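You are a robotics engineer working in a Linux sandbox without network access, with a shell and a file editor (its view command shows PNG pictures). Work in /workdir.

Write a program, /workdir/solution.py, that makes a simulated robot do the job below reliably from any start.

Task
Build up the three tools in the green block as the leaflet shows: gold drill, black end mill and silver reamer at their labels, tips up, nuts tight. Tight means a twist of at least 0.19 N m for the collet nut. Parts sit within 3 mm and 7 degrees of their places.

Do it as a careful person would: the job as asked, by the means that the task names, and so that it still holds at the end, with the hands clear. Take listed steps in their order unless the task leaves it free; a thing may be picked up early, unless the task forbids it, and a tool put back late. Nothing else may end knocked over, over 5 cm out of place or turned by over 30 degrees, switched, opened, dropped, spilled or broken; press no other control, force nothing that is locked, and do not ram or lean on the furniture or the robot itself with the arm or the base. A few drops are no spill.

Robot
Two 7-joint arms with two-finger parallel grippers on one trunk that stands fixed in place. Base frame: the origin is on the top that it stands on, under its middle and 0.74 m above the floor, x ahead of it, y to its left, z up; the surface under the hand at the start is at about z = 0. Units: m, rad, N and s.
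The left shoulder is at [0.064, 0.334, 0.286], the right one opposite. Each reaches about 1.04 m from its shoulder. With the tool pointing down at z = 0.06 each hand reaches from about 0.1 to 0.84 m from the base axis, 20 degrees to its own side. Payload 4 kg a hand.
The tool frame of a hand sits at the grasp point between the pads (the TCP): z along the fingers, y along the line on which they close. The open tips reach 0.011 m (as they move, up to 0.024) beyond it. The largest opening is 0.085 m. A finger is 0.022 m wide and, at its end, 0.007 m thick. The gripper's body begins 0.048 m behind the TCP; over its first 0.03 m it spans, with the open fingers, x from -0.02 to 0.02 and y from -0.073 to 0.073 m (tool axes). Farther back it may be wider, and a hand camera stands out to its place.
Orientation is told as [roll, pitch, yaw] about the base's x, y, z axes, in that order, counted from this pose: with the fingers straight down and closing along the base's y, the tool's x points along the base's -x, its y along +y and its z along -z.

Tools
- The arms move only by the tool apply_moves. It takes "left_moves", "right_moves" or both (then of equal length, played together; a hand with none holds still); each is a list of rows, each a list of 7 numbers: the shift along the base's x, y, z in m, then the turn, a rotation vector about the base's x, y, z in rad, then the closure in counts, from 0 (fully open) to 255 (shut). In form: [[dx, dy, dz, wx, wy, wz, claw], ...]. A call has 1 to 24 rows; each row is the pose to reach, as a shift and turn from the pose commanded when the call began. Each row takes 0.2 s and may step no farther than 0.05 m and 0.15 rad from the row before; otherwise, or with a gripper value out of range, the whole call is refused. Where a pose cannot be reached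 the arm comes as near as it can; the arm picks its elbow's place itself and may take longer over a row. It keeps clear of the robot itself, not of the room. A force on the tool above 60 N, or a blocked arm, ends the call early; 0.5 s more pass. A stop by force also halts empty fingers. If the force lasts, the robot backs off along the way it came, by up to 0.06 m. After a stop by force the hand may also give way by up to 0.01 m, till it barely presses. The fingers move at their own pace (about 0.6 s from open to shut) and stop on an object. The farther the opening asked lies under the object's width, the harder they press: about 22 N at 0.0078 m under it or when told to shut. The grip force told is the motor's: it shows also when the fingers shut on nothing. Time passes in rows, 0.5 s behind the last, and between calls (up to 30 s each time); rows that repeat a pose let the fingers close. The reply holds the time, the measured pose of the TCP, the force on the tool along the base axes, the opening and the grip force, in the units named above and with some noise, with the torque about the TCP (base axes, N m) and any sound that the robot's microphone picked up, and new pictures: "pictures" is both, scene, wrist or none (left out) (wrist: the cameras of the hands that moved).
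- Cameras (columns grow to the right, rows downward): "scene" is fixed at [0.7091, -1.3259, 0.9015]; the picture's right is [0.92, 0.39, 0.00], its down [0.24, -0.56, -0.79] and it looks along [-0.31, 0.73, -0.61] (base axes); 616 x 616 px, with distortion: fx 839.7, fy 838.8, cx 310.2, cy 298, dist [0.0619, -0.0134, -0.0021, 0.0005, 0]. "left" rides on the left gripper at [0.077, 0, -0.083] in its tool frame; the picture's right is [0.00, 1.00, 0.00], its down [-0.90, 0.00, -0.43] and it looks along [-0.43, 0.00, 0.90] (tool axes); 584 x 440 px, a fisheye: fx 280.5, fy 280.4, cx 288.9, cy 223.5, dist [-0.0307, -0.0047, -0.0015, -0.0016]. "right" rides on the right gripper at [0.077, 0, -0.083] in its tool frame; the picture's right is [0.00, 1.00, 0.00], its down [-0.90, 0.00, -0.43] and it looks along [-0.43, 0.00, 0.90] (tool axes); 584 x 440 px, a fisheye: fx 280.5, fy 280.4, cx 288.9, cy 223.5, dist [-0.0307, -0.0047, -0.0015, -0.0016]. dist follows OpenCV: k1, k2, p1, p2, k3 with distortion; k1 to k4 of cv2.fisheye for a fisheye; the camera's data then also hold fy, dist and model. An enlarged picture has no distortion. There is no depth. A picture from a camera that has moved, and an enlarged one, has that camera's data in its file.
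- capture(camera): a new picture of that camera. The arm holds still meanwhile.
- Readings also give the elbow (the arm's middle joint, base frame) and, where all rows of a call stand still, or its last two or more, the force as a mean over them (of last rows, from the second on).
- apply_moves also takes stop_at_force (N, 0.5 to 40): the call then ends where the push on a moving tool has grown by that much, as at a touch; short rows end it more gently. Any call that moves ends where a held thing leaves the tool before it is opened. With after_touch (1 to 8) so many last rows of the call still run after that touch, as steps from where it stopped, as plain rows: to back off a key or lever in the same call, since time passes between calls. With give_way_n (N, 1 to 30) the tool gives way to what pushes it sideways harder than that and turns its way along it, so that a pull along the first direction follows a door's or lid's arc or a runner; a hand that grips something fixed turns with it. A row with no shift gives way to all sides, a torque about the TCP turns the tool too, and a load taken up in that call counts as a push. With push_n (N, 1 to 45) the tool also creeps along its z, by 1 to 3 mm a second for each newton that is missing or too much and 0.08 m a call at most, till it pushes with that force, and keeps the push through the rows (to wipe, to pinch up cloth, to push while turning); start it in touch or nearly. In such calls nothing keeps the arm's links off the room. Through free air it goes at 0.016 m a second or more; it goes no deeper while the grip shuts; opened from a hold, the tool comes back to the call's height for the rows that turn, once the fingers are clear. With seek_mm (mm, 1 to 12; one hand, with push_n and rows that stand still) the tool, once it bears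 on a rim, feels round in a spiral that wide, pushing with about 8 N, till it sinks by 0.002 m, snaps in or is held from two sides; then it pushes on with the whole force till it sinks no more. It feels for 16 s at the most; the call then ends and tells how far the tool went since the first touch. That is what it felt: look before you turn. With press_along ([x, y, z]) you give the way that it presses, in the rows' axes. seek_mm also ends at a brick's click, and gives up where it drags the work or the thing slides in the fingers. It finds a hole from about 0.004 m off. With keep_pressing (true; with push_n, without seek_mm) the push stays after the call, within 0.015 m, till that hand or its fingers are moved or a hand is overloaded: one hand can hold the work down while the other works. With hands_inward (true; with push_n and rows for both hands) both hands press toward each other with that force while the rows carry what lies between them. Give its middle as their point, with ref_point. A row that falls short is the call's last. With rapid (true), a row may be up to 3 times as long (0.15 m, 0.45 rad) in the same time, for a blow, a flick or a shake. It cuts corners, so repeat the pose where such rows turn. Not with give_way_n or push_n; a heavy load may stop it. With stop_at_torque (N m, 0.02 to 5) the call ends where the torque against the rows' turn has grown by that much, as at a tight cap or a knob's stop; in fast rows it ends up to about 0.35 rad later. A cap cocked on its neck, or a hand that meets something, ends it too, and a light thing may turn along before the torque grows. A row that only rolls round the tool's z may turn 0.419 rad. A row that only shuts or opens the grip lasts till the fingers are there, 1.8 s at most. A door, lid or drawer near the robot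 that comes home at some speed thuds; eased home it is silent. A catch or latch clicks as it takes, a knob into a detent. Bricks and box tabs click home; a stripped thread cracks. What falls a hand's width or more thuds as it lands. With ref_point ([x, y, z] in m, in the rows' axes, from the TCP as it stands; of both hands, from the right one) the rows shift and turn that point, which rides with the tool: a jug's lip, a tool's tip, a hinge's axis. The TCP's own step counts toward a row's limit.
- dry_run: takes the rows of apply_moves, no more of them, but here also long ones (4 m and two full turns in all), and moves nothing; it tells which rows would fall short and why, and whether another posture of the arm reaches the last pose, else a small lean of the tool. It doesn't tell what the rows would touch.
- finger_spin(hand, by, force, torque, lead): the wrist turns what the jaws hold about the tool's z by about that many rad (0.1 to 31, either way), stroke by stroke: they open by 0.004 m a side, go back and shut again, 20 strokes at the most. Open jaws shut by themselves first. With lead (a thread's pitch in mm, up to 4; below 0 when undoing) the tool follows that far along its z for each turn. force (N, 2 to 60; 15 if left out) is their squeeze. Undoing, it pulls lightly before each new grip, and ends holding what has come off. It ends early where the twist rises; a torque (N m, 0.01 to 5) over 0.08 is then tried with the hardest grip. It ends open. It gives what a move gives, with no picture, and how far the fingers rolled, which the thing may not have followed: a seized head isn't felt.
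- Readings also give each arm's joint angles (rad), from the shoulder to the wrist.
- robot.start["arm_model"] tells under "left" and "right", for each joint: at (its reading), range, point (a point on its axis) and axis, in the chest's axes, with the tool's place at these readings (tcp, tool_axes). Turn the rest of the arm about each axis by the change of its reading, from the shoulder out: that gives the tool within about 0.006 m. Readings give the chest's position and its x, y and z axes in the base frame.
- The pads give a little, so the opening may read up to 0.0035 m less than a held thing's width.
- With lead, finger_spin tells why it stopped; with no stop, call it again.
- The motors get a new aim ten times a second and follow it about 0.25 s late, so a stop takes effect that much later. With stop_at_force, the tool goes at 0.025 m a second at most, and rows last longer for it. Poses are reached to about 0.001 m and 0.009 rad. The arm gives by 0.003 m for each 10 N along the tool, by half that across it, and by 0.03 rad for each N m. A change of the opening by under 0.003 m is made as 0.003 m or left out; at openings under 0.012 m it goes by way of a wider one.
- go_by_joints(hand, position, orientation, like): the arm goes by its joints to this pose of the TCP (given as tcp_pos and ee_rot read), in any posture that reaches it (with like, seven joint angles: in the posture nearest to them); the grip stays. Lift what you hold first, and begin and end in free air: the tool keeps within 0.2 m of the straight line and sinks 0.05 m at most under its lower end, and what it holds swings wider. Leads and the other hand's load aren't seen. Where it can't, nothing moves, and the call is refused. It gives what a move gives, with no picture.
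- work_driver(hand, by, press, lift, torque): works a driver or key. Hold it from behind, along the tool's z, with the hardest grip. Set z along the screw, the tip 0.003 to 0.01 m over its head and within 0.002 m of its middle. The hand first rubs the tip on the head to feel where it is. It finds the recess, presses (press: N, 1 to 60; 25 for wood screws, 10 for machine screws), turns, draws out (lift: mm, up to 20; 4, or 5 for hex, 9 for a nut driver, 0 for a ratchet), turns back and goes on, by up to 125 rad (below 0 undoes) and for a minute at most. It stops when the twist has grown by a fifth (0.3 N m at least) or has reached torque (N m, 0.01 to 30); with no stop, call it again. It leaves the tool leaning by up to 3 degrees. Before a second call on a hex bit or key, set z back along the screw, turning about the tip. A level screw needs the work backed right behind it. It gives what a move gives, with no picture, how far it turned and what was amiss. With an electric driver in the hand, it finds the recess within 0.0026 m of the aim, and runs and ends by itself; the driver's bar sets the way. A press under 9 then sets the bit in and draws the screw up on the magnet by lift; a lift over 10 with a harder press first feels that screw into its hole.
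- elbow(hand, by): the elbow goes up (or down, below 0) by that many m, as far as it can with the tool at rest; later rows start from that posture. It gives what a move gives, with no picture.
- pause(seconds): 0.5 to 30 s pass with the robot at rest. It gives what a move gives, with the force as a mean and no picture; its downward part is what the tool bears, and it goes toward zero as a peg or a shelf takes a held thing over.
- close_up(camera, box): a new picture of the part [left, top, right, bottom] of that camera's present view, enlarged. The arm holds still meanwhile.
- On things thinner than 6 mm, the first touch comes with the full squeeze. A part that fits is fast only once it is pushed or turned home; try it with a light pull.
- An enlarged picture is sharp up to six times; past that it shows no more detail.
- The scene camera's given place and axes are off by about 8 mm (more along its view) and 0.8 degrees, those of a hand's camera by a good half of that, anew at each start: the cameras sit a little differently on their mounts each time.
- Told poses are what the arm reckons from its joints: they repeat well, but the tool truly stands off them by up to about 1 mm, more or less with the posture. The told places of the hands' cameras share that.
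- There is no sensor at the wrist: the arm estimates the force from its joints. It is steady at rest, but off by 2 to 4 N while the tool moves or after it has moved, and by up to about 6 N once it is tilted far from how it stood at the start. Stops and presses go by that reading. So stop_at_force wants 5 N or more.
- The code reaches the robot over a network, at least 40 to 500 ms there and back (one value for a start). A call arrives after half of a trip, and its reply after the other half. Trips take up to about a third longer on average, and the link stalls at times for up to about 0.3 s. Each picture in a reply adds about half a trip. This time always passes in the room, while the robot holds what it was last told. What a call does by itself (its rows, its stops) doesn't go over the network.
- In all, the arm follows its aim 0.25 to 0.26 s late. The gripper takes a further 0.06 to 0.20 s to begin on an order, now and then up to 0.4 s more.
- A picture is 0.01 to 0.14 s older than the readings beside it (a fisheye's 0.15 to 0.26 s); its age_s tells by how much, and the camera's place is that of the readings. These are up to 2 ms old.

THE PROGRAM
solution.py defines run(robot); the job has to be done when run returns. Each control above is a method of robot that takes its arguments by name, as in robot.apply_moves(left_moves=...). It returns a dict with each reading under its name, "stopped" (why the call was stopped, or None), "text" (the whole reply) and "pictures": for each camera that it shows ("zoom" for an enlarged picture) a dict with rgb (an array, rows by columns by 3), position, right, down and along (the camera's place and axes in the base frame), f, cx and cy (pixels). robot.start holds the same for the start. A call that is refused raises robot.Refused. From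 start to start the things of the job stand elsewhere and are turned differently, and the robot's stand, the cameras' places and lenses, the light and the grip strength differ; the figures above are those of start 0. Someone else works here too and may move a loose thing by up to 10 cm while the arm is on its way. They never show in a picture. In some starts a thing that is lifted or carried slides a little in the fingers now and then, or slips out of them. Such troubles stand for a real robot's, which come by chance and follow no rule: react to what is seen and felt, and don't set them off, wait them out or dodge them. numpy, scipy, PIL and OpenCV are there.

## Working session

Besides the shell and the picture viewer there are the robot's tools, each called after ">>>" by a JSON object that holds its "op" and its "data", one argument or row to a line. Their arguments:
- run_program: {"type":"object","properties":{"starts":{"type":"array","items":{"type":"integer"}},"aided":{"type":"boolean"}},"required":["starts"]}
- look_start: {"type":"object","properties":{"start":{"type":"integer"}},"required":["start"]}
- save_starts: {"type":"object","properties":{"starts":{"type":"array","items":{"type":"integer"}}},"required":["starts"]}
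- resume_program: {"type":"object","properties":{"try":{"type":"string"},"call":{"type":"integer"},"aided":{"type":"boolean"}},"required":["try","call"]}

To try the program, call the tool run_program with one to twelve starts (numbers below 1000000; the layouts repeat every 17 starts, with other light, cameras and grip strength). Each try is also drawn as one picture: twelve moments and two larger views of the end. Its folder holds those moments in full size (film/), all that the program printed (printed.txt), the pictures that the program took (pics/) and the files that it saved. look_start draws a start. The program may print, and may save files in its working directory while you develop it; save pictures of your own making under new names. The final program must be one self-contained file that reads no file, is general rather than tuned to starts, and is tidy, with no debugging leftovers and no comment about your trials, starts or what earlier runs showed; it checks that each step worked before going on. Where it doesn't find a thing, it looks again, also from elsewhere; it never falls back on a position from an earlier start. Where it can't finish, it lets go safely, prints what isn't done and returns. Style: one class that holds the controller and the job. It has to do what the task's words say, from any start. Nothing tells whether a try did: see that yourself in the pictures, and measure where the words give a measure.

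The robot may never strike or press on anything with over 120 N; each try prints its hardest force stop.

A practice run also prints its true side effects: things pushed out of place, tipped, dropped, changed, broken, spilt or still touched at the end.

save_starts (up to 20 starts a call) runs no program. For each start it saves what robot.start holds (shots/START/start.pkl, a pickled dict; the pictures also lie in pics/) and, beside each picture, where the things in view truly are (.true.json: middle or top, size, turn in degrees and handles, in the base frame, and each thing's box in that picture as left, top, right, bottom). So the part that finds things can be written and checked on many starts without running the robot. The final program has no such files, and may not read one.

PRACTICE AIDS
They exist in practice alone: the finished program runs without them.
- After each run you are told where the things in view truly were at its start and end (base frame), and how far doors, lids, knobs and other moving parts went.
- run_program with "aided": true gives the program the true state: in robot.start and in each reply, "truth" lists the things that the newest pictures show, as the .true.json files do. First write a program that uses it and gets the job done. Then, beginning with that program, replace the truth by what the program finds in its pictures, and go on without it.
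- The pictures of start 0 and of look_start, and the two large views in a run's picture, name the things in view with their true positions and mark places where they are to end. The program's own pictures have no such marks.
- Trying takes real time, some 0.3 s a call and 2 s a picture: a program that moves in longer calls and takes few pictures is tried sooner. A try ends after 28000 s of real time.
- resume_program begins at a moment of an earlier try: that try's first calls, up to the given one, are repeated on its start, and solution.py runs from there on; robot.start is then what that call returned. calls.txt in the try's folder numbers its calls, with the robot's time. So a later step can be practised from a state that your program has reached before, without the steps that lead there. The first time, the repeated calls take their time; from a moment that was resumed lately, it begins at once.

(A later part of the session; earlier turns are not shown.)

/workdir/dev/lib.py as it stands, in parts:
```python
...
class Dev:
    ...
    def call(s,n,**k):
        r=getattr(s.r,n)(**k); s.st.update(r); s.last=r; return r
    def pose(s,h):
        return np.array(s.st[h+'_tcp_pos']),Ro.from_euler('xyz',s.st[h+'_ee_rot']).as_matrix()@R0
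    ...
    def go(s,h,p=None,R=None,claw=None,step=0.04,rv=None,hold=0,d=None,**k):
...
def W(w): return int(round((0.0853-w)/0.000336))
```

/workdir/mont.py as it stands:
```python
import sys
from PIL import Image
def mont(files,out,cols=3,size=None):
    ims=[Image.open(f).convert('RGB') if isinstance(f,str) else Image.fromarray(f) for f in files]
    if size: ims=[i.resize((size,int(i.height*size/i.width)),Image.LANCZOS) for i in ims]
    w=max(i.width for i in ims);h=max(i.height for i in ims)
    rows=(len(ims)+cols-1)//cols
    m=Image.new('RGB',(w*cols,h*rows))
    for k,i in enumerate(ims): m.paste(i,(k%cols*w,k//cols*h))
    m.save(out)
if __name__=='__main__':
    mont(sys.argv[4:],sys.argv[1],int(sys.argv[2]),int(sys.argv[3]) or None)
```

```bash
cd /workdir; cat > solution.py <<'E'
import sys; sys.path.insert(0,'/workdir/dev')
from lib import *
def run(robot):
    d=Dev(robot,dict(left=0,right=255)); h='right'
    t0=time.time()
    def say(tag,full=False):
        T=[t for t in d.last.get('truth',[]) if t['name']=='collet nut' and t['centre'][2]>0.08]; s=d.st
        print(f"{tag} real {time.time()-t0:.0f} sim {s['time']} z {s[h+'_tcp_pos'][2]} yaw {np.degrees(s[h+'_ee_rot'][2]):.1f} Fz {s[h+'_ft_force'][2]} Tz {s[h+'_torque'][2]} w {s[h+'_gripper_width']} g {s[h+'_gripper_force']} nut {[(t['centre'][2],t['yaw'],t['tilt']) for t in T]} {d.last['stopped']}")
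        if full: print('    ',[l for l in d.last['text'].split('\n') if not l.startswith(('left','right_','chest','time'))])
    def turn(a,dz=0,step=0.4,**k):
        n=int(np.ceil(abs(a)/step)); 
        d.call('apply_moves',right_moves=[[0,0,dz*i/n,0,0,a*i/n,d.claw[h]] for i in range(1,n+1)],**k)
    say('start')
    for k in range(4): turn(-0.15,step=0.05); say('slow')
    d.call('pause',seconds=1); say('pause')
    for tq in (0.15,0.2,0.25,0.3,0.4,0.5,0.7,1.0):
        d.call('finger_spin',hand=h,by=2.0,force=40,torque=tq,lead=1.5); say(f'spin {tq}',True)
E
```

```text
(no output)
```

>>> {"op": "resume_program", "data": {
  "try": "runs/011_start0",
  "call": 84,
  "aided": true
}}

```text
start 0: the program ran to its end; ended at 334 s after 13 calls; force stops 0; side effects: none; picture: runs/012_start0/film.png
truly, at the start (base frame, m): collet chuck middle [0.187, 0.009, 0.049], turned -23.0 degrees; collet middle [0.22, -0.332, 0.018], turned 100.0 degrees; twist drill middle [0.469, -0.522, 0.044], turned -34.0 degrees; collet chuck middle [0.318, -0.168, 0.049], turned -52.0 degrees; collet middle [0.626, -0.586, 0.018], turned 29.0 degrees; end mill middle [0.508, -0.462, 0.041], turned -34.0 degrees; collet chuck middle [0.108, -0.218, 0.049], turned -8.0 degrees; collet middle [0.337, -0.529, 0.018], turned -154.0 degrees; reamer middle [0.429, -0.582, 0.046], turned -34.0 degrees; collet nut middle [0.477, -0.614, 0.035], turned -34.0 degrees; collet nut middle [0.517, -0.554, 0.035], turned -34.0 degrees; collet nut middle [0.557, -0.494, 0.035], turned -34.0 degrees; leaflet middle [0.547, -0.086, 0.133], turned -35.0 degrees; collet stand middle [0.469, -0.522, 0.012], turned -34.0 degrees
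truly, at the end (base frame, m): collet chuck middle [0.187, 0.009, 0.049], turned -23.0 degrees; collet middle [0.22, -0.332, 0.018], turned 100.0 degrees; twist drill middle [0.469, -0.522, 0.044], turned -34.0 degrees; collet chuck middle [0.297, -0.269, 0.063], turned -46.0 degrees; collet middle [0.297, -0.268, 0.106], turned 80.0 degrees; end mill middle [0.297, -0.268, 0.123], turned -33.0 degrees; collet chuck middle [0.108, -0.218, 0.049], turned -8.0 degrees; collet middle [0.337, -0.529, 0.018], turned -154.0 degrees; reamer middle [0.429, -0.582, 0.046], turned -34.0 degrees; collet nut middle [0.477, -0.614, 0.035], turned -34.0 degrees; collet nut middle [0.297, -0.269, 0.113], turned -45.0 degrees; collet nut middle [0.557, -0.494, 0.035], turned -34.0 degrees; blue holder stand middle [0.071, -0.099, 0.028], turned -45.0 degrees; leaflet middle [0.547, -0.086, 0.133], turned -35.0 degrees; collet stand middle [0.469, -0.522, 0.012], turned -34.0 degrees
start real 0 sim 177.3 z 0.1237 yaw -102.3 Fz -0.2 Tz 0.15 w 0.0421 g 21.5 nut [(0.113, -41.0, 0)] stopped in row 2 (right hand): the torque grew by the amount asked; the commanded pose is now the measured one
slow real 4 sim 178.6 z 0.1236 yaw -110.3 Fz 0.1 Tz 0.5 w 0.0421 g 21.9 nut [(0.113, -43.0, 0)] None
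slow real 7 sim 179.9 z 0.1235 yaw -118.9 Fz 0.6 Tz 0.4 w 0.0421 g 21.9 nut [(0.113, -43.0, 0)] None
slow real 11 sim 181.2 z 0.1233 yaw -127.5 Fz 0.8 Tz 0.38 w 0.0421 g 21.7 nut [(0.113, -45.0, 0)] None
slow real 15 sim 182.6 z 0.1235 yaw -135.9 Fz 0.6 Tz 0.36 w 0.0421 g 22.0 nut [(0.113, -45.0, 0)] None
pause real 20 sim 184.3 z 0.1235 yaw -135.9 Fz 0.6 Tz 0.32 w 0.0421 g 21.2 nut [(0.113, -45.0, 0)] None
spin 0.15 real 39 sim 192.2 z 0.1246 yaw 109.2 Fz 1.2 Tz 0.17 w 0.0624 g 0.0 nut [(0.113, -45.0, 0)] None
     ['fingers rolled: 2.007', 'strokes: 2']
spin 0.2 real 64 sim 204.8 z 0.1249 yaw 103.5 Fz -1.0 Tz 0.18 w 0.0637 g 0.0 nut [(0.113, -44.0, 0)] the twist at the wrist rose to the torque asked for
     ['fingers rolled: 0.035', 'strokes: 2', 'stopped: the twist at the wrist rose to the torque asked for']
spin 0.25 real 88 sim 217.7 z 0.1249 yaw 90.4 Fz -0.2 Tz 0.24 w 0.0637 g 0.0 nut [(0.113, -44.0, 0)] the twist at the wrist rose to the torque asked for
     ['fingers rolled: 0.035', 'strokes: 2', 'stopped: the twist at the wrist rose to the torque asked for']
spin 0.3 real 150 sim 246.5 z 0.1242 yaw 86.3 Fz 1.5 Tz 0.2 w 0.0624 g 0.1 nut [(0.113, -45.0, 0)] None
     ['fingers rolled: 2.007', 'strokes: 3']
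spin 0.4 real 203 sim 273.0 z 0.1244 yaw 94.0 Fz 0.8 Tz 0.11 w 0.0637 g 0.1 nut [(0.113, -45.0, 0)] None
     ['fingers rolled: 2.007', 'strokes: 3']
spin 0.5 real 242 sim 290.9 z 0.1244 yaw 40.3 Fz -0.2 Tz 0.11 w 0.0637 g 0.1 nut [(0.113, -45.0, 0)] None
     ['fingers rolled: 2.007', 'strokes: 2']
spin 0.7 real 283 sim 309.4 z 0.1268 yaw -13.5 Fz 0.2 Tz 0.14 w 0.0637 g 0.0 nut [(0.113, -45.0, 0)] None
     ['fingers rolled: 2.007', 'strokes: 3']
spin 1.0 real 330 sim 333.4 z 0.1282 yaw -6.5 Fz 0.2 Tz 0.02 w 0.0637 g 0.1 nut [(0.113, -45.0, 0)] None
     ['fingers rolled: 2.007', 'strokes: 3']
```

```bash
cd /workdir; cat > solution.py <<'E'
import sys; sys.path.insert(0,'/workdir/dev')
from lib import *
def run(robot):
    d=Dev(robot,dict(left=0,right=255)); h='right'
    t0=time.time()
    def say(tag,full=False):
        T=[t for t in d.last.get('truth',[]) if t['name']=='collet nut' and t['centre'][2]>0.08]; s=d.st
        print(f"{tag} z {s[h+'_tcp_pos'][2]} yaw {np.degrees(s[h+'_ee_rot'][2]):.1f} Fz {s[h+'_ft_force'][2]} Tz {s[h+'_torque'][2]} w {s[h+'_gripper_width']} nut {[t['yaw'] for t in T]} {d.last['stopped'] or ''}")
    def turn(a,dz=0,step=0.4,**k):
        n=int(np.ceil(abs(a)/step)); 
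        d.call('apply_moves',right_moves=[[0,0,dz*i/n,0,0,a*i/n,d.claw[h]] for i in range(1,n+1)],**k)
    say('start')
    turn(-1.6,-0.0004); say('fast')
    for k in range(14): turn(-0.2,-0.00005,step=0.1); say('slow')
    for k in range(3): turn(0.0001); say('still')
    d.go(h,claw=W(0.056)); say('open')
    for k in range(3): turn(-0.2,step=0.1); say('free cw')
    for k in range(2): turn(0.2,step=0.1); say('free ccw')
    turn(3.6)
    for z in (0.132,0.138):
        p,R=d.pose(h); d.go(h,[0.2971,-0.2686,z],claw=W(0.056)); d.go(h,claw=255); say('shut')
        for k in range(7): turn(-0.2,step=0.1); say('slip')
        d.go(h,claw=W(0.056)); say('open')
    print(time.time()-t0)
E
```

```text
(no output)
```

>>> {"op": "resume_program", "data": {
  "try": "runs/011_start0",
  "call": 79,
  "aided": true
}}

```text
start 0: the program ran to its end; ended at 218 s after 45 calls; force stops 0; side effects: none; picture: runs/013_start0/film.png
truly, at the start (base frame, m): collet chuck middle [0.187, 0.009, 0.049], turned -23.0 degrees; collet middle [0.22, -0.332, 0.018], turned 100.0 degrees; twist drill middle [0.469, -0.522, 0.044], turned -34.0 degrees; collet chuck middle [0.318, -0.168, 0.049], turned -52.0 degrees; collet middle [0.626, -0.586, 0.018], turned 29.0 degrees; end mill middle [0.508, -0.462, 0.041], turned -34.0 degrees; collet chuck middle [0.108, -0.218, 0.049], turned -8.0 degrees; collet middle [0.337, -0.529, 0.018], turned -154.0 degrees; reamer middle [0.429, -0.582, 0.046], turned -34.0 degrees; collet nut middle [0.477, -0.614, 0.035], turned -34.0 degrees; collet nut middle [0.517, -0.554, 0.035], turned -34.0 degrees; collet nut middle [0.557, -0.494, 0.035], turned -34.0 degrees; leaflet middle [0.547, -0.086, 0.133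], turned -35.0 degrees; collet stand middle [0.469, -0.522, 0.012], turned -34.0 degrees
truly, at the end (base frame, m): collet chuck middle [0.187, 0.009, 0.049], turned -23.0 degrees; collet middle [0.22, -0.332, 0.018], turned 100.0 degrees; twist drill middle [0.469, -0.522, 0.044], turned -34.0 degrees; collet chuck middle [0.297, -0.269, 0.063], turned -46.0 degrees; collet middle [0.297, -0.269, 0.106], turned 72.0 degrees; end mill middle [0.297, -0.269, 0.123], turned -35.0 degrees; collet chuck middle [0.108, -0.218, 0.049], turned -8.0 degrees; collet middle [0.337, -0.529, 0.018], turned -154.0 degrees; reamer middle [0.429, -0.582, 0.046], turned -34.0 degrees; collet nut middle [0.477, -0.614, 0.035], turned -34.0 degrees; collet nut middle [0.297, -0.269, 0.113], turned -41.0 degrees; collet nut middle [0.557, -0.494, 0.035], turned -34.0 degrees; blue holder stand middle [0.071, -0.099, 0.028], turned -45.0 degrees; leaflet middle [0.547, -0.086, 0.133], turned -35.0 degrees; collet stand middle [0.469, -0.522, 0.012], turned -34.0 degrees
0 Fz 0.1 Tz 0.05 w 0.0421 nut [90.0] 
slow z 0.1268 yaw 169.2 Fz -1.3 Tz 0.26 w 0.0421 nut [78.0] 
slow z 0.1268 yaw 158.0 Fz 0.4 Tz 0.13 w 0.0421 nut [67.0] 
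slow z 0.1269 yaw 146.6 Fz -3.1 Tz 0.29 w 0.0421 nut [56.0] 
slow z 0.1268 yaw 134.7 Fz 1.9 Tz 0.05 w 0.0421 nut [44.0] 
slow z 0.1267 yaw 123.5 Fz 1.7 Tz 0.09 w 0.0421 nut [33.0] 
slow z 0.1266 yaw 111.9 Fz -0.1 Tz 0.22 w 0.0421 nut [21.0] 
slow z 0.1265 yaw 100.4 Fz 2.7 Tz 0.16 w 0.0421 nut [9.0] 
slow z 0.1264 yaw 89.2 Fz -0.2 Tz 0.15 w 0.0421 nut [-2.0] 
slow z 0.1263 yaw 77.7 Fz 0.8 Tz 0.17 w 0.0421 nut [-13.0] 
slow z 0.1262 yaw 66.3 Fz 0.2 Tz 0.45 w 0.0421 nut [-25.0] 
slow z 0.1261 yaw 55.3 Fz 0.4 Tz 0.33 w 0.0421 nut [-35.0] 
slow z 0.1271 yaw 43.6 Fz 0.8 Tz 0.38 w 0.0421 nut [-40.0] 
slow z 0.1274 yaw 32.2 Fz -0.9 Tz 0.36 w 0.0421 nut [-40.0] 
still z 0.1274 yaw 32.0 Fz 1.1 Tz 0.31 w 0.0421 nut [-40.0] 
still z 0.1273 yaw 32.0 Fz 1.3 Tz 0.3 w 0.0421 nut [-40.0] 
still z 0.1273 yaw 32.0 Fz 1.2 Tz 0.3 w 0.0421 nut [-40.0] 
open z 0.1261 yaw 31.9 Fz -0.1 Tz 0.17 w 0.0564 nut [-40.0] 
free cw z 0.1261 yaw 20.2 Fz 2.1 Tz 0.18 w 0.0564 nut [-40.0] 
free cw z 0.1261 yaw 8.8 Fz -0.4 Tz 0.28 w 0.0564 nut [-40.0] 
free cw z 0.1262 yaw -2.6 Fz -1.2 Tz 0.07 w 0.0564 nut [-40.0] 
free ccw z 0.1261 yaw 8.9 Fz 1.0 Tz 0.27 w 0.0564 nut [-40.0] 
free ccw z 0.1257 yaw 20.1 Fz 0.2 Tz 0.15 w 0.0564 nut [-40.0] 
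shut z 0.1318 yaw -133.4 Fz -1.8 Tz 0.11 w 0.0421 nut [-40.0] 
slip z 0.1316 yaw -144.6 Fz 0.3 Tz 0.34 w 0.0421 nut [-40.0] 
slip z 0.1317 yaw -156.1 Fz 0.4 Tz 0.29 w 0.0421 nut [-40.0] 
slip z 0.1321 yaw -167.7 Fz 0.9 Tz 0.31 w 0.0421 nut [-41.0] 
slip z 0.1324 yaw -178.9 Fz 1.0 Tz 0.33 w 0.0421 nut [-41.0] 
slip z 0.1318 yaw 169.6 Fz 1.0 Tz 0.37 w 0.0421 nut [-41.0] 
slip z 0.1316 yaw 158.2 Fz 1.0 Tz 0.36 w 0.0421 nut [-41.0] 
slip z 0.1314 yaw 146.8 Fz 1.5 Tz 0.4 w 0.0421 nut [-41.0] 
open z 0.1314 yaw 146.2 Fz 1.3 Tz 0.19 w 0.0564 nut [-40.0] 
shut z 0.1384 yaw 146.2 Fz -0.3 Tz 0.06 w 0.0421 nut [-40.0] 
slip z 0.1383 yaw 135.2 Fz -0.7 Tz 0.28 w 0.0421 nut [-41.0] 
slip z 0.1382 yaw 123.6 Fz 2.1 Tz 0.34 w 0.0421 nut [-41.0] 
slip z 0.1379 yaw 112.5 Fz -0.2 Tz 0.38 w 0.0421 nut [-41.0] 
slip z 0.1381 yaw 100.7 Fz -0.2 Tz 0.34 w 0.0421 nut [-41.0] 
slip z 0.138 yaw 89.4 Fz 1.2 Tz 0.37 w 0.0421 nut [-41.0] 
slip z 0.1379 yaw 77.7 Fz 0.3 Tz 0.32 w 0.0421 nut [-41.0] 
slip z 0.1381 yaw 66.5 Fz 1.5 Tz 0.25 w 0.0421 nut [-41.0] 
open z 0.1391 yaw 65.9 Fz 1.0 Tz 0.09 w 0.0564 nut [-41.0] 
142.3205816745758
```

```bash
cd /workdir; cat > solution.py <<'E'
import sys; sys.path.insert(0,'/workdir/dev')
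from lib import *
def run(robot):
    d=Dev(robot,dict(left=0,right=255)); h='right'
    t0=time.time()
    def say(tag,full=False):
        T=[t for t in d.last.get('truth',[]) if t['name']=='collet nut' and t['centre'][2]>0.08]; s=d.st
        print(f"{tag} z {s[h+'_tcp_pos'][2]} yaw {np.degrees(s[h+'_ee_rot'][2]):.1f} Fz {s[h+'_ft_force'][2]} Tz {s[h+'_torque'][2]} w {s[h+'_gripper_width']} {s[h+'_gripper_force']} nut {[t['yaw'] for t in T]} {(d.last['stopped'] or '')[:18]}")
    def turn(a,dz=0,step=0.4,**k):
        n=int(np.ceil(abs(a)/step)); 
        d.call('apply_moves',right_moves=[[0,0,dz*i/n,0,0,a*i/n,d.claw[h]] for i in range(1,n+1)],**k)
    d.go(h,claw=W(0.056)); say('open')
    for tq in (0.05,0.08,0.11,0.14): turn(-0.4,step=0.05,stop_at_torque=tq); say(f'free {tq}')
    for tq in (0.2,0.25,0.3,0.35,0.4):
        d.go(h,claw=W(0.056)); turn(0.1); d.go(h,claw=255); say('  shut')
        turn(-0.4,step=0.05,stop_at_torque=tq); say(f'slip {tq}')
    d.go(h,claw=W(0.056)); turn(1.0); d.go(h,claw=255); say('  shut')
    for k in range(3): turn(-0.3,step=0.3); say('quick')
    for k in range(12): turn(0.06,step=0.03); say('undo')
    print(time.time()-t0)
E
```

```text
(no output)
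```

>>> {"op": "resume_program", "data": {
  "try": "runs/011_start0",
  "call": 84,
  "aided": true
}}

```text
start 0: the program ran to its end; ended at 239 s after 43 calls; force stops 0; side effects: collet nut is still touched; picture: runs/014_start0/film.png
truly, at the start (base frame, m): collet chuck middle [0.187, 0.009, 0.049], turned -23.0 degrees; collet middle [0.22, -0.332, 0.018], turned 100.0 degrees; twist drill middle [0.469, -0.522, 0.044], turned -34.0 degrees; collet chuck middle [0.318, -0.168, 0.049], turned -52.0 degrees; collet middle [0.626, -0.586, 0.018], turned 29.0 degrees; end mill middle [0.508, -0.462, 0.041], turned -34.0 degrees; collet chuck middle [0.108, -0.218, 0.049], turned -8.0 degrees; collet middle [0.337, -0.529, 0.018], turned -154.0 degrees; reamer middle [0.429, -0.582, 0.046], turned -34.0 degrees; collet nut middle [0.477, -0.614, 0.035], turned -34.0 degrees; collet nut middle [0.517, -0.554, 0.035], turned -34.0 degrees; collet nut middle [0.557, -0.494, 0.035], turned -34.0 degrees; leaflet middle [0.547, -0.086, 0.133], turned -35.0 degrees; collet stand middle [0.469, -0.522, 0.012], turned -34.0 degrees
truly, at the end (base frame, m): collet chuck middle [0.187, 0.009, 0.049], turned -23.0 degrees; collet middle [0.22, -0.332, 0.018], turned 100.0 degrees; twist drill middle [0.469, -0.522, 0.044], turned -34.0 degrees; collet chuck middle [0.297, -0.269, 0.063], turned -44.0 degrees; collet middle [0.297, -0.269, 0.106], turned 74.0 degrees; end mill middle [0.297, -0.269, 0.123], turned -32.0 degrees; collet chuck middle [0.108, -0.218, 0.049], turned -8.0 degrees; collet middle [0.337, -0.529, 0.018], turned -154.0 degrees; reamer middle [0.429, -0.582, 0.046], turned -34.0 degrees; collet nut middle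 [0.477, -0.614, 0.035], turned -34.0 degrees; collet nut middle [0.297, -0.269, 0.113], turned -4.0 degrees; collet nut middle [0.557, -0.494, 0.035], turned -34.0 degrees; blue holder stand middle [0.071, -0.099, 0.028], turned -45.0 degrees; leaflet middle [0.547, -0.086, 0.133], turned -35.0 degrees; collet stand middle [0.469, -0.522, 0.012], turned -34.0 degrees
open z 0.1237 yaw -101.8 Fz -0.4 Tz 0.18 w 0.0564 0.1 nut [-41.0] 
free 0.05 z 0.1237 yaw -124.8 Fz 1.0 Tz 0.15 w 0.0564 0.1 nut [-41.0] 
free 0.08 z 0.124 yaw -148.0 Fz 1.4 Tz 0.02 w 0.0564 0.1 nut [-41.0] 
free 0.11 z 0.1235 yaw -158.8 Fz 1.2 Tz 0.23 w 0.0564 0.0 nut [-41.0] stopped in row 5 (
free 0.14 z 0.1236 yaw 178.2 Fz 1.4 Tz 0.2 w 0.0564 0.0 nut [-41.0] 
  shut z 0.1236 yaw -176.0 Fz 0.9 Tz 0.11 w 0.0421 22.2 nut [-41.0] 
slip 0.2 z 0.1236 yaw -178.3 Fz -0.3 Tz 0.03 w 0.0421 22.3 nut [-43.0] stopped in row 3 (
  shut z 0.1237 yaw -172.0 Fz 0.9 Tz 0.12 w 0.0421 21.3 nut [-44.0] 
slip 0.25 z 0.1236 yaw -176.4 Fz -1.2 Tz 0.03 w 0.0421 22.2 nut [-44.0] stopped in row 3 (
  shut z 0.1236 yaw -170.4 Fz 0.4 Tz 0.16 w 0.0421 21.4 nut [-44.0] 
slip 0.3 z 0.1235 yaw 179.0 Fz 0.6 Tz 0.15 w 0.0421 21.5 nut [-45.0] stopped in row 5 (
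  shut z 0.1234 yaw -175.2 Fz 0.9 Tz 0.07 w 0.0421 22.3 nut [-45.0] 
slip 0.35 z 0.1231 yaw 162.3 Fz 2.1 Tz 0.33 w 0.0421 21.8 nut [-45.0] 
  shut z 0.1233 yaw 167.7 Fz 0.4 Tz 0.23 w 0.0421 21.5 nut [-45.0] 
slip 0.4 z 0.1231 yaw 145.1 Fz 1.4 Tz 0.45 w 0.0421 22.3 nut [-45.0] 
  shut z 0.1235 yaw -158.0 Fz -0.3 Tz 0.03 w 0.0421 21.4 nut [-45.0] 
quick z 0.1226 yaw -174.9 Fz 0.9 Tz 0.26 w 0.0421 22.3 nut [-45.0] 
quick z 0.1226 yaw 168.0 Fz 1.1 Tz 0.21 w 0.0421 21.4 nut [-45.0] 
quick z 0.1236 yaw 150.7 Fz -0.4 Tz 0.45 w 0.0421 21.3 nut [-45.0] 
undo z 0.1236 yaw 153.3 Fz 0.2 Tz -0.14 w 0.0421 21.5 nut [-43.0] 
undo z 0.1236 yaw 156.6 Fz -0.9 Tz -0.14 w 0.0421 21.6 nut [-39.0] 
undo z 0.1236 yaw 160.7 Fz -1.1 Tz 0.25 w 0.0421 22.0 nut [-35.0] 
undo z 0.1236 yaw 163.7 Fz 1.0 Tz -0.08 w 0.0421 21.6 nut [-32.0] 
undo z 0.1236 yaw 167.3 Fz 0.6 Tz 0.06 w 0.0421 21.9 nut [-29.0] 
undo z 0.1236 yaw 170.5 Fz 0.5 Tz 0.03 w 0.0421 22.3 nut [-25.0] 
undo z 0.1237 yaw 174.3 Fz -0.9 Tz 0.07 w 0.0421 21.6 nut [-22.0] 
undo z 0.1237 yaw 177.7 Fz 0.2 Tz 0.14 w 0.0421 21.3 nut [-18.0] 
undo z 0.1237 yaw -178.9 Fz 0.2 Tz 0.17 w 0.0421 22.1 nut [-15.0] 
undo z 0.1237 yaw -175.3 Fz -0.2 Tz 0.15 w 0.0421 22.1 nut [-11.0] 
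undo z 0.1237 yaw -171.8 Fz 0.1 Tz 0.1 w 0.0421 21.8 nut [-8.0] 
undo z 0.1237 yaw -168.3 Fz -0.5 Tz 0.07 w 0.0421 21.1 nut [-4.0] 
142.00664019584656
```

```bash
cd /workdir; cat > solution.py <<'E'
import sys; sys.path.insert(0,'/workdir/dev')
from lib import *
def run(robot):
    d=Dev(robot,dict(left=0,right=255)); h='right'
    t0=time.time()
    def say(tag,full=False):
        T=[t for t in d.last.get('truth',[]) if t['name']=='collet nut' and t['centre'][2]>0.08]; s=d.st
        print(f"{tag} z {s[h+'_tcp_pos'][2]} yaw {np.degrees(s[h+'_ee_rot'][2]):.1f} Fz {s[h+'_ft_force'][2]} Tz {s[h+'_torque'][2]} w {s[h+'_gripper_width']} {s[h+'_gripper_force']} nut {[t['yaw'] for t in T]} {(d.last['stopped'] or '')[:18]}", [l for l in d.last['text'].split('\n') if 'sound' in l or 'crack' in l] or '')
    def turn(a,dz=0,step=0.4,**k):
        n=int(np.ceil(abs(a)/step)); 
        d.call('apply_moves',right_moves=[[0,0,dz*i/n,0,0,a*i/n,d.claw[h]] for i in range(1,n+1)],**k)
    d.go(h,claw=W(0.056)); say('open')
    d.go(h,[0.2971,-0.2686,0.152]); d.go(h,claw=W(0.030)); say('above')
    d.go(h,d=[0,0,-0.01],step=0.002,stop_at_force=6); say('touch')
    for f in (20,30,40,45):
        for k in range(3): turn(-0.2,step=0.05,push_n=f); say(f'push {f}')
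    for k in range(2):
        d.go(h,d=[0,0,-0.0015]); say('more'); turn(-0.3,step=0.05); say('turn')
    d.go(h,d=[0,0,0.02]); say('up')
    print(time.time()-t0)
E
```

```text
(no output)
```

>>> {"op": "resume_program", "data": {
  "try": "runs/011_start0",
  "call": 84,
  "aided": true
}}

```text
start 0: the program ran to its end; ended at 210 s after 21 calls; force stops 1, the hardest at 62 N; side effects: end mill is still touched; collet nut is still touched; picture: runs/015_start0/film.png
truly, at the start (base frame, m): collet chuck middle [0.187, 0.009, 0.049], turned -23.0 degrees; collet middle [0.22, -0.332, 0.018], turned 100.0 degrees; twist drill middle [0.469, -0.522, 0.044], turned -34.0 degrees; collet chuck middle [0.318, -0.168, 0.049], turned -52.0 degrees; collet middle [0.626, -0.586, 0.018], turned 29.0 degrees; end mill middle [0.508, -0.462, 0.041], turned -34.0 degrees; collet chuck middle [0.108, -0.218, 0.049], turned -8.0 degrees; collet middle [0.337, -0.529, 0.018], turned -154.0 degrees; reamer middle [0.429, -0.582, 0.046], turned -34.0 degrees; collet nut middle [0.477, -0.614, 0.035], turned -34.0 degrees; collet nut middle [0.517, -0.554, 0.035], turned -34.0 degrees; collet nut middle [0.557, -0.494, 0.035], turned -34.0 degrees; leaflet middle [0.547, -0.086, 0.133], turned -35.0 degrees; collet stand middle [0.469, -0.522, 0.012], turned -34.0 degrees
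truly, at the end (base frame, m): collet chuck middle [0.187, 0.009, 0.049], turned -23.0 degrees; collet middle [0.22, -0.332, 0.018], turned 100.0 degrees; twist drill middle [0.469, -0.522, 0.044], turned -34.0 degrees; collet chuck middle [0.297, -0.269, 0.063], turned -45.0 degrees; collet middle [0.297, -0.269, 0.106], turned 73.0 degrees; end mill middle [0.297, -0.269, 0.123], turned -48.0 degrees; collet chuck middle [0.108, -0.218, 0.049], turned -8.0 degrees; collet middle [0.337, -0.529, 0.018], turned -154.0 degrees; reamer middle [0.429, -0.582, 0.046], turned -34.0 degrees; collet nut middle [0.477, -0.614, 0.035], turned -34.0 degrees; collet nut middle [0.297, -0.269, 0.113], turned -44.0 degrees; collet nut middle [0.557, -0.494, 0.035], turned -34.0 degrees; leaflet middle [0.547, -0.086, 0.133], turned -35.0 degrees; blue holder stand middle [0.071, -0.099, 0.028], turned -45.0 degrees; collet stand middle [0.469, -0.522, 0.012], turned -34.0 degrees
open z 0.1237 yaw -101.8 Fz -0.4 Tz 0.18 w 0.0564 0.1 nut [-41.0]  
above z 0.1525 yaw -101.8 Fz -0.9 Tz 0.11 w 0.0304 0.2 nut [-41.0]  
!! time: 182.2|tcp_pos: [0.2971, -0.2681, 0.1477]|ee_rot: [0.0, 0.007, -1.777]|ft_force: [0.0, -0.7, 2.9]|torque: [0.08, 0.0, 0.2]|gripper_width: 0.0304|gripper_force: 0.0|joint angles: [-0.845, 0.635, -1.562, 2.327, 0.794, 0.974, 0.134]|right joints allow a turn about the tool's z of: [4.014, -3.665]|stopped in row 4 (right hand): the force on the tool changed by as much as was asked; the commanded pose now lies on the row's line, as far along as the tool got
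touch z 0.1477 yaw -101.8 Fz 2.9 Tz 0.2 w 0.0304 0.0 nut [-41.0] stopped in row 4 ( 
push 20 z 0.1475 yaw -113.1 Fz 17.6 Tz 0.41 w 0.0312 1.6 nut [-43.0]  
push 20 z 0.1474 yaw -124.2 Fz 19.9 Tz 0.43 w 0.0317 2.2 nut [-44.0]  
push 20 z 0.1473 yaw -136.0 Fz 21.9 Tz 0.34 w 0.032 2.9 nut [-45.0]  
push 30 z 0.148 yaw -146.5 Fz 2.0 Tz 0.2 w 0.0299 0.2 nut [-45.0] stopped in row 4 ( 
push 30 z 0.1479 yaw -157.7 Fz 32.0 Tz 0.33 w 0.0231 5.2 nut [-45.0]  
push 30 z 0.1444 yaw -169.3 Fz 27.2 Tz 0.37 w 0.0387 9.2 nut [-45.0]  
push 40 z 0.1323 yaw 179.2 Fz 8.5 Tz 0.23 w 0.0595 1.8 nut [-45.0]  
push 40 z 0.1133 yaw 168.0 Fz 18.0 Tz 0.46 w 0.0879 0.0 nut [-45.0]  
push 40 z 0.1112 yaw 157.8 Fz 40.2 Tz 1.06 w 0.0884 0.1 nut [-45.0]  
push 45 z 0.1107 yaw 147.0 Fz 45.2 Tz 1.27 w 0.0884 0.0 nut [-45.0]  
push 45 z 0.1099 yaw 134.6 Fz 41.6 Tz 1.3 w 0.0879 0.0 nut [-45.0]  
push 45 z 0.1096 yaw 123.3 Fz 44.4 Tz 1.19 w 0.0879 0.0 nut [-45.0]  
!! time: 203.7|tcp_pos: [0.304, -0.2787, 0.1129]|ee_rot: [0.012, 0.0, 2.152]|ft_force: [-1.5, -0.5, 10.4]|torque: [0.19, 0.08, 0.35]|gripper_width: 0.0879|gripper_force: 0.0|joint angles: [-0.326, 0.302, -0.642, 2.374, 0.346, 0.564, -1.581]|right joints allow a turn about the tool's z of: [3.665, -5.934]|stops so far: 1, the hardest at 62 N|stopped in row 1 (right hand): the force on the tool passed its limit at 62 N (the readings are from after the stop); the commanded pose is now the measured one
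more z 0.1129 yaw 123.3 Fz 10.4 Tz 0.35 w 0.0879 0.0 nut [-45.0] stopped in row 1 ( 
turn z 0.1135 yaw 106.7 Fz 14.7 Tz 0.49 w 0.0879 0.0 nut [-45.0]  
more z 0.1135 yaw 106.6 Fz 17.2 Tz 0.48 w 0.0879 0.1 nut [-45.0]  
turn z 0.1131 yaw 89.7 Fz 21.2 Tz 0.59 w 0.0879 0.0 nut [-45.0]  
up z 0.1291 yaw 88.9 Fz 9.0 Tz 0.11 w 0.0723 4.4 nut [-44.0]  
79.49681878089905
```

```bash
cd /workdir; cat > solution.py <<'E'
import sys; sys.path.insert(0,'/workdir/dev')
from lib import *
def run(robot):
    d=Dev(robot,dict(left=0,right=255)); h='right'
    t0=time.time()
    def yaws(): return [t['yaw'] for t in d.last.get('truth',[]) if t['name'] in('collet nut','collet chuck') and t['centre'][2]>0.06]
    def turn(a,dz=0,step=0.4,**k):
        n=int(np.ceil(abs(a)/step-1e-9)); 
        d.call('apply_moves',right_moves=[[0,0,dz*i/n,0,0,a*i/n,d.claw[h]] for i in range(1,n+1)],**k)
    def slips(tag,n,a=-0.1,step=0.05,**k):
        out=[]
        for i in range(n): turn(a,step=step,**k); out.append((d.st[h+'_torque'][2],*map(int,yaws())))
        s=d.st; print(tag,'z',s[h+'_tcp_pos'][2],'F',s[h+'_ft_force'],'w',s[h+'_gripper_width'],s[h+'_gripper_force'],'mean',np.mean([o[0] for o in out]).round(3),out)
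    d.go(h,claw=W(0.056)); slips('free',8)
    for z in (0.138,0.131,0.126,0.122,0.116):
        d.go(h,claw=W(0.056)); d.go(h,[0.2971,-0.2686,z],rv=[0,0,0.6]); d.go(h,claw=255); slips(f'grip {z}',6)
    d.go(h,claw=W(0.056)); d.go(h,[0.2971,-0.2686,0.126],rv=[0,0,0.6]); d.go(h,claw=255)
    p,R=d.pose(h); d.go(h,d=R[:,1]*0.002); slips('side',6)
    d.go(h,claw=W(0.056)); d.go(h,[0.2971,-0.2686,0.152],rv=[0,0,0.6]); d.go(h,claw=W(0.024))
    d.go(h,d=[0,0,-0.01],step=0.002,stop_at_force=6)
    slips('press 20',4,push_n=20); slips('press 26',4,push_n=26)
    d.go(h,d=[0,0,0.02]); slips('free',6)
    print(time.time()-t0)
E
```

```text
(no output)
```

>>> {"op": "resume_program", "data": {
  "try": "runs/011_start0",
  "call": 84,
  "aided": true
}}

```text
start 0: the program ran to its end; ended at 280 s after 83 calls; force stops 0; side effects: none; picture: runs/016_start0/film.png
truly, at the start (base frame, m): collet chuck middle [0.187, 0.009, 0.049], turned -23.0 degrees; collet middle [0.22, -0.332, 0.018], turned 100.0 degrees; twist drill middle [0.469, -0.522, 0.044], turned -34.0 degrees; collet chuck middle [0.318, -0.168, 0.049], turned -52.0 degrees; collet middle [0.626, -0.586, 0.018], turned 29.0 degrees; end mill middle [0.508, -0.462, 0.041], turned -34.0 degrees; collet chuck middle [0.108, -0.218, 0.049], turned -8.0 degrees; collet middle [0.337, -0.529, 0.018], turned -154.0 degrees; reamer middle [0.429, -0.582, 0.046], turned -34.0 degrees; collet nut middle [0.477, -0.614, 0.035], turned -34.0 degrees; collet nut middle [0.517, -0.554, 0.035], turned -34.0 degrees; collet nut middle [0.557, -0.494, 0.035], turned -34.0 degrees; leaflet middle [0.547, -0.086, 0.133], turned -35.0 degrees; collet stand middle [0.469, -0.522, 0.012],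 turned -34.0 degrees
truly, at the end (base frame, m): collet chuck middle [0.187, 0.009, 0.049], turned -23.0 degrees; collet middle [0.22, -0.332, 0.018], turned 100.0 degrees; twist drill middle [0.469, -0.522, 0.044], turned -34.0 degrees; collet chuck middle [0.297, -0.269, 0.063], turned -46.0 degrees; collet middle [0.297, -0.269, 0.106], turned 72.0 degrees; end mill middle [0.297, -0.269, 0.123], turned -34.0 degrees; collet chuck middle [0.108, -0.218, 0.049], turned -8.0 degrees; collet middle [0.337, -0.529, 0.018], turned -154.0 degrees; reamer middle [0.429, -0.582, 0.046], turned -34.0 degrees; collet nut middle [0.477, -0.614, 0.035], turned -34.0 degrees; collet nut middle [0.297, -0.269, 0.113], turned -45.0 degrees; collet nut middle [0.557, -0.494, 0.035], turned -34.0 degrees; leaflet middle [0.547, -0.086, 0.133], turned -35.0 degrees; blue holder stand middle [0.071, -0.099, 0.028], turned -45.0 degrees; collet stand middle [0.469, -0.522, 0.012], turned -34.0 degrees
[(0.17, -44, -41), (0.15, -44, -41), (0.14, -44, -41), (0.0, -44, -41), (0.11, -44, -41), (0.27, -44, -41), (0.12, -44, -41), (0.24, -44, -41)]
grip 0.138 z 0.1378 F [1.7, -0.4, 0.3] w 0.0421 21.5 mean 0.33 [(0.37, -46, -43), (0.25, -46, -43), (0.27, -46, -43), (0.4, -46, -43), (0.32, -46, -43), (0.37, -46, -43)]
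grip 0.131 z 0.1302 F [1.6, 0.3, 1.1] w 0.0421 21.7 mean 0.358 [(0.38, -46, -43), (0.39, -46, -43), (0.36, -46, -43), (0.36, -46, -43), (0.33, -46, -43), (0.33, -46, -43)]
grip 0.126 z 0.126 F [0.7, -2.6, 2.1] w 0.0421 21.5 mean 0.402 [(0.43, -46, -43), (0.49, -46, -43), (0.41, -46, -43), (0.4, -46, -43), (0.38, -46, -43), (0.3, -46, -43)]
grip 0.122 z 0.122 F [-2.8, 0.3, 0.5] w 0.0421 21.2 mean 0.388 [(0.31, -46, -43), (0.34, -46, -45), (0.37, -46, -45), (0.43, -46, -45), (0.4, -46, -45), (0.48, -46, -45)]
grip 0.116 z 0.1157 F [1.1, -2.6, 1.1] w 0.0416 21.8 mean 0.442 [(0.42, -46, -45), (0.37, -46, -45), (0.42, -46, -45), (0.55, -46, -45), (0.49, -46, -45), (0.4, -46, -45)]
side z 0.1262 F [-1.3, 0.5, 1.7] w 0.0421 22.2 mean 0.353 [(0.27, -46, -45), (0.29, -46, -45), (0.34, -46, -45), (0.48, -46, -45), (0.37, -46, -45), (0.37, -46, -45)]
!! time: 263.1|tcp_pos: [0.2967, -0.2684, 0.1481]|ee_rot: [0.002, 0.007, -1.985]|ft_force: [1.7, 0.0, 0.7]|torque: [0.09, 0.13, 0.19]|gripper_width: 0.0244|gripper_force: 0.0|joint angles: [-0.85, 0.599, -1.539, 2.33, 0.768, 0.944, -0.035]|right joints allow a turn about the tool's z of: [3.84, -4.014]|stopped in row 4 (right hand): the force on the tool changed by as much as was asked; the commanded pose now lies on the row's line, as far along as the tool got
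press 20 z 0.148 F [-1.5, -2.7, 19.1] w 0.0252 1.5 mean 0.372 [(0.39, -46, -45), (0.44, -46, -45), (0.38, -46, -45), (0.28, -46, -45)]
press 26 z 0.1478 F [1.1, -3.2, 25.7] w 0.0265 3.1 mean 0.495 [(0.52, -46, -45), (0.48, -46, -45), (0.46, -46, -45), (0.52, -46, -45)]
!! time: 272.8|tcp_pos: [0.2963, -0.2689, 0.1591]|ee_rot: [0.002, 0.005, -2.779]|ft_force: [0.5, -1.5, 0.7]|torque: [0.2, -0.01, 0.11]|gripper_width: 0.0244|gripper_force: 0.0|joint angles: [-0.862, 0.367, -1.37, 2.311, 0.508, 0.817, -0.492]|right joints allow a turn about the tool's z of: [2.967, -4.712]|stopped in row 1 (right hand): the held thing left the tool; the commanded pose is now the measured one
free z 0.1588 F [-0.1, -2.6, -0.3] w 0.0244 0.0 mean 0.083 [(-0.02, -46, -45), (0.0, -46, -45), (0.1, -46, -45), (0.09, -46, -45), (0.18, -46, -45), (0.15, -46, -45)]
210.36486554145813
```

```bash
cd /workdir; cat > /tmp/g.py <<'E'
import pickle,numpy as np,cv2,sys
sys.path.insert(0,'/workdir'); from mont import mont
def proj(P,X):
    x=(X-P['position'])@np.array([P['right'],P['down'],P['along']]).T
    r=np.hypot(x[...,0],x[...,1])+1e-9
    if P.get('model')=='fisheye':
        t=np.arctan2(r,x[...,2]); k=t*(1+sum(c*t**(2*i+2) for i,c in enumerate(P['dist'])))/r; k[t>1.35]=1e3
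    else: k=1/np.maximum(x[...,2],1e-3)
    return (x[...,:2]*k[...,None]*P['f']+[P['cx'],P['cy']]).astype(np.float32)
g=np.stack(np.meshgrid(np.arange(-.2,.9,.005),np.arange(-.8,.8,.005),[0.055],indexing='ij'),-1)[:,:,0]
ims=[]
for s in range(34):
    st=pickle.load(open(f'shots/{s}/start.pkl','rb')); tot=0; o=[]
    for n in('scene','left','right'):
        P=st['pictures'][n]; a=P['rgb'].astype(np.float32); G=(a[...,1]-np.maximum(a[...,0],a[...,2]))/(a[...,1]+10)
        m=cv2.morphologyEx((G>0.15).astype(np.uint8),cv2.MORPH_OPEN,np.ones((3,3))).astype(np.float32); u=proj(P,g); w=cv2.remap(m,u[...,0],u[...,1],cv2.INTER_LINEAR); o.append(w)
    o=np.stack(o,-1); e=cv2.GaussianBlur(o.max(-1),(0,0),12); i,j=np.unravel_index(e.argmax(),e.shape)
    print(s,g[i,j,:2].round(2),e.max().round(2),end=' | ')
    im=(o*255).astype(np.uint8); cv2.circle(im,(int(j),int(i)),6,(255,255,255),1); ims.append(im[::-1,::-1].copy())
mont(ims[:18],'/tmp/a.png',6)
E
python3 /tmp/g.py; python3 mont.py /tmp/b.png 4 440 $(for i in 1 4 7 16; do echo shots/$i/pics/000_left.png shots/$i/pics/000_right.png; done)
```

```text
0 [ 0.31 -0.27] 0.57 | 1 [ 0.31 -0.26] 0.65 | 2 [ 0.36 -0.33] 0.62 | 3 [0.28 0.26] 0.54 | 4 [ 0.29 -0.31] 0.53 | 5 [ 0.31 -0.29] 0.69 | 6 [ 0.3  -0.27] 0.64 | 7 [0.3  0.27] 0.56 | 8 [ 0.3  -0.28] 0.66 | 9 [ 0.3  -0.26] 0.58 | 10 [ 0.3  -0.27] 0.6 | 11 [ 0.35 -0.31] 0.59 | 12 [ 0.31 -0.28] 0.62 | 13 [ 0.32 -0.29] 0.64 | 14 [ 0.29 -0.26] 0.6 | 15 [ 0.34 -0.3 ] 0.56 | 16 [0.26 0.3 ] 0.52 | 17 [ 0.31 -0.28] 0.57 | 18 [ 0.3  -0.29] 0.66 | 19 [ 0.34 -0.32] 0.68 | 20 [0.3  0.27] 0.59 | 21 [ 0.27 -0.29] 0.59 | 22 [ 0.3  -0.27] 0.58 | 23 [ 0.3  -0.27] 0.6 | 24 [0.29 0.28] 0.58 | 25 [ 0.29 -0.25] 0.62 | 26 [ 0.3  -0.27] 0.64 | 27 [ 0.31 -0.27] 0.59 | 28 [ 0.34 -0.32] 0.61 | 29 [ 0.33 -0.28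] 0.65 | 30 [ 0.3  -0.26] 0.58 | 31 [ 0.34 -0.3 ] 0.52 | 32 [ 0.34 -0.31] 0.58 | 33 [0.28 0.31] 0.48 | 
```

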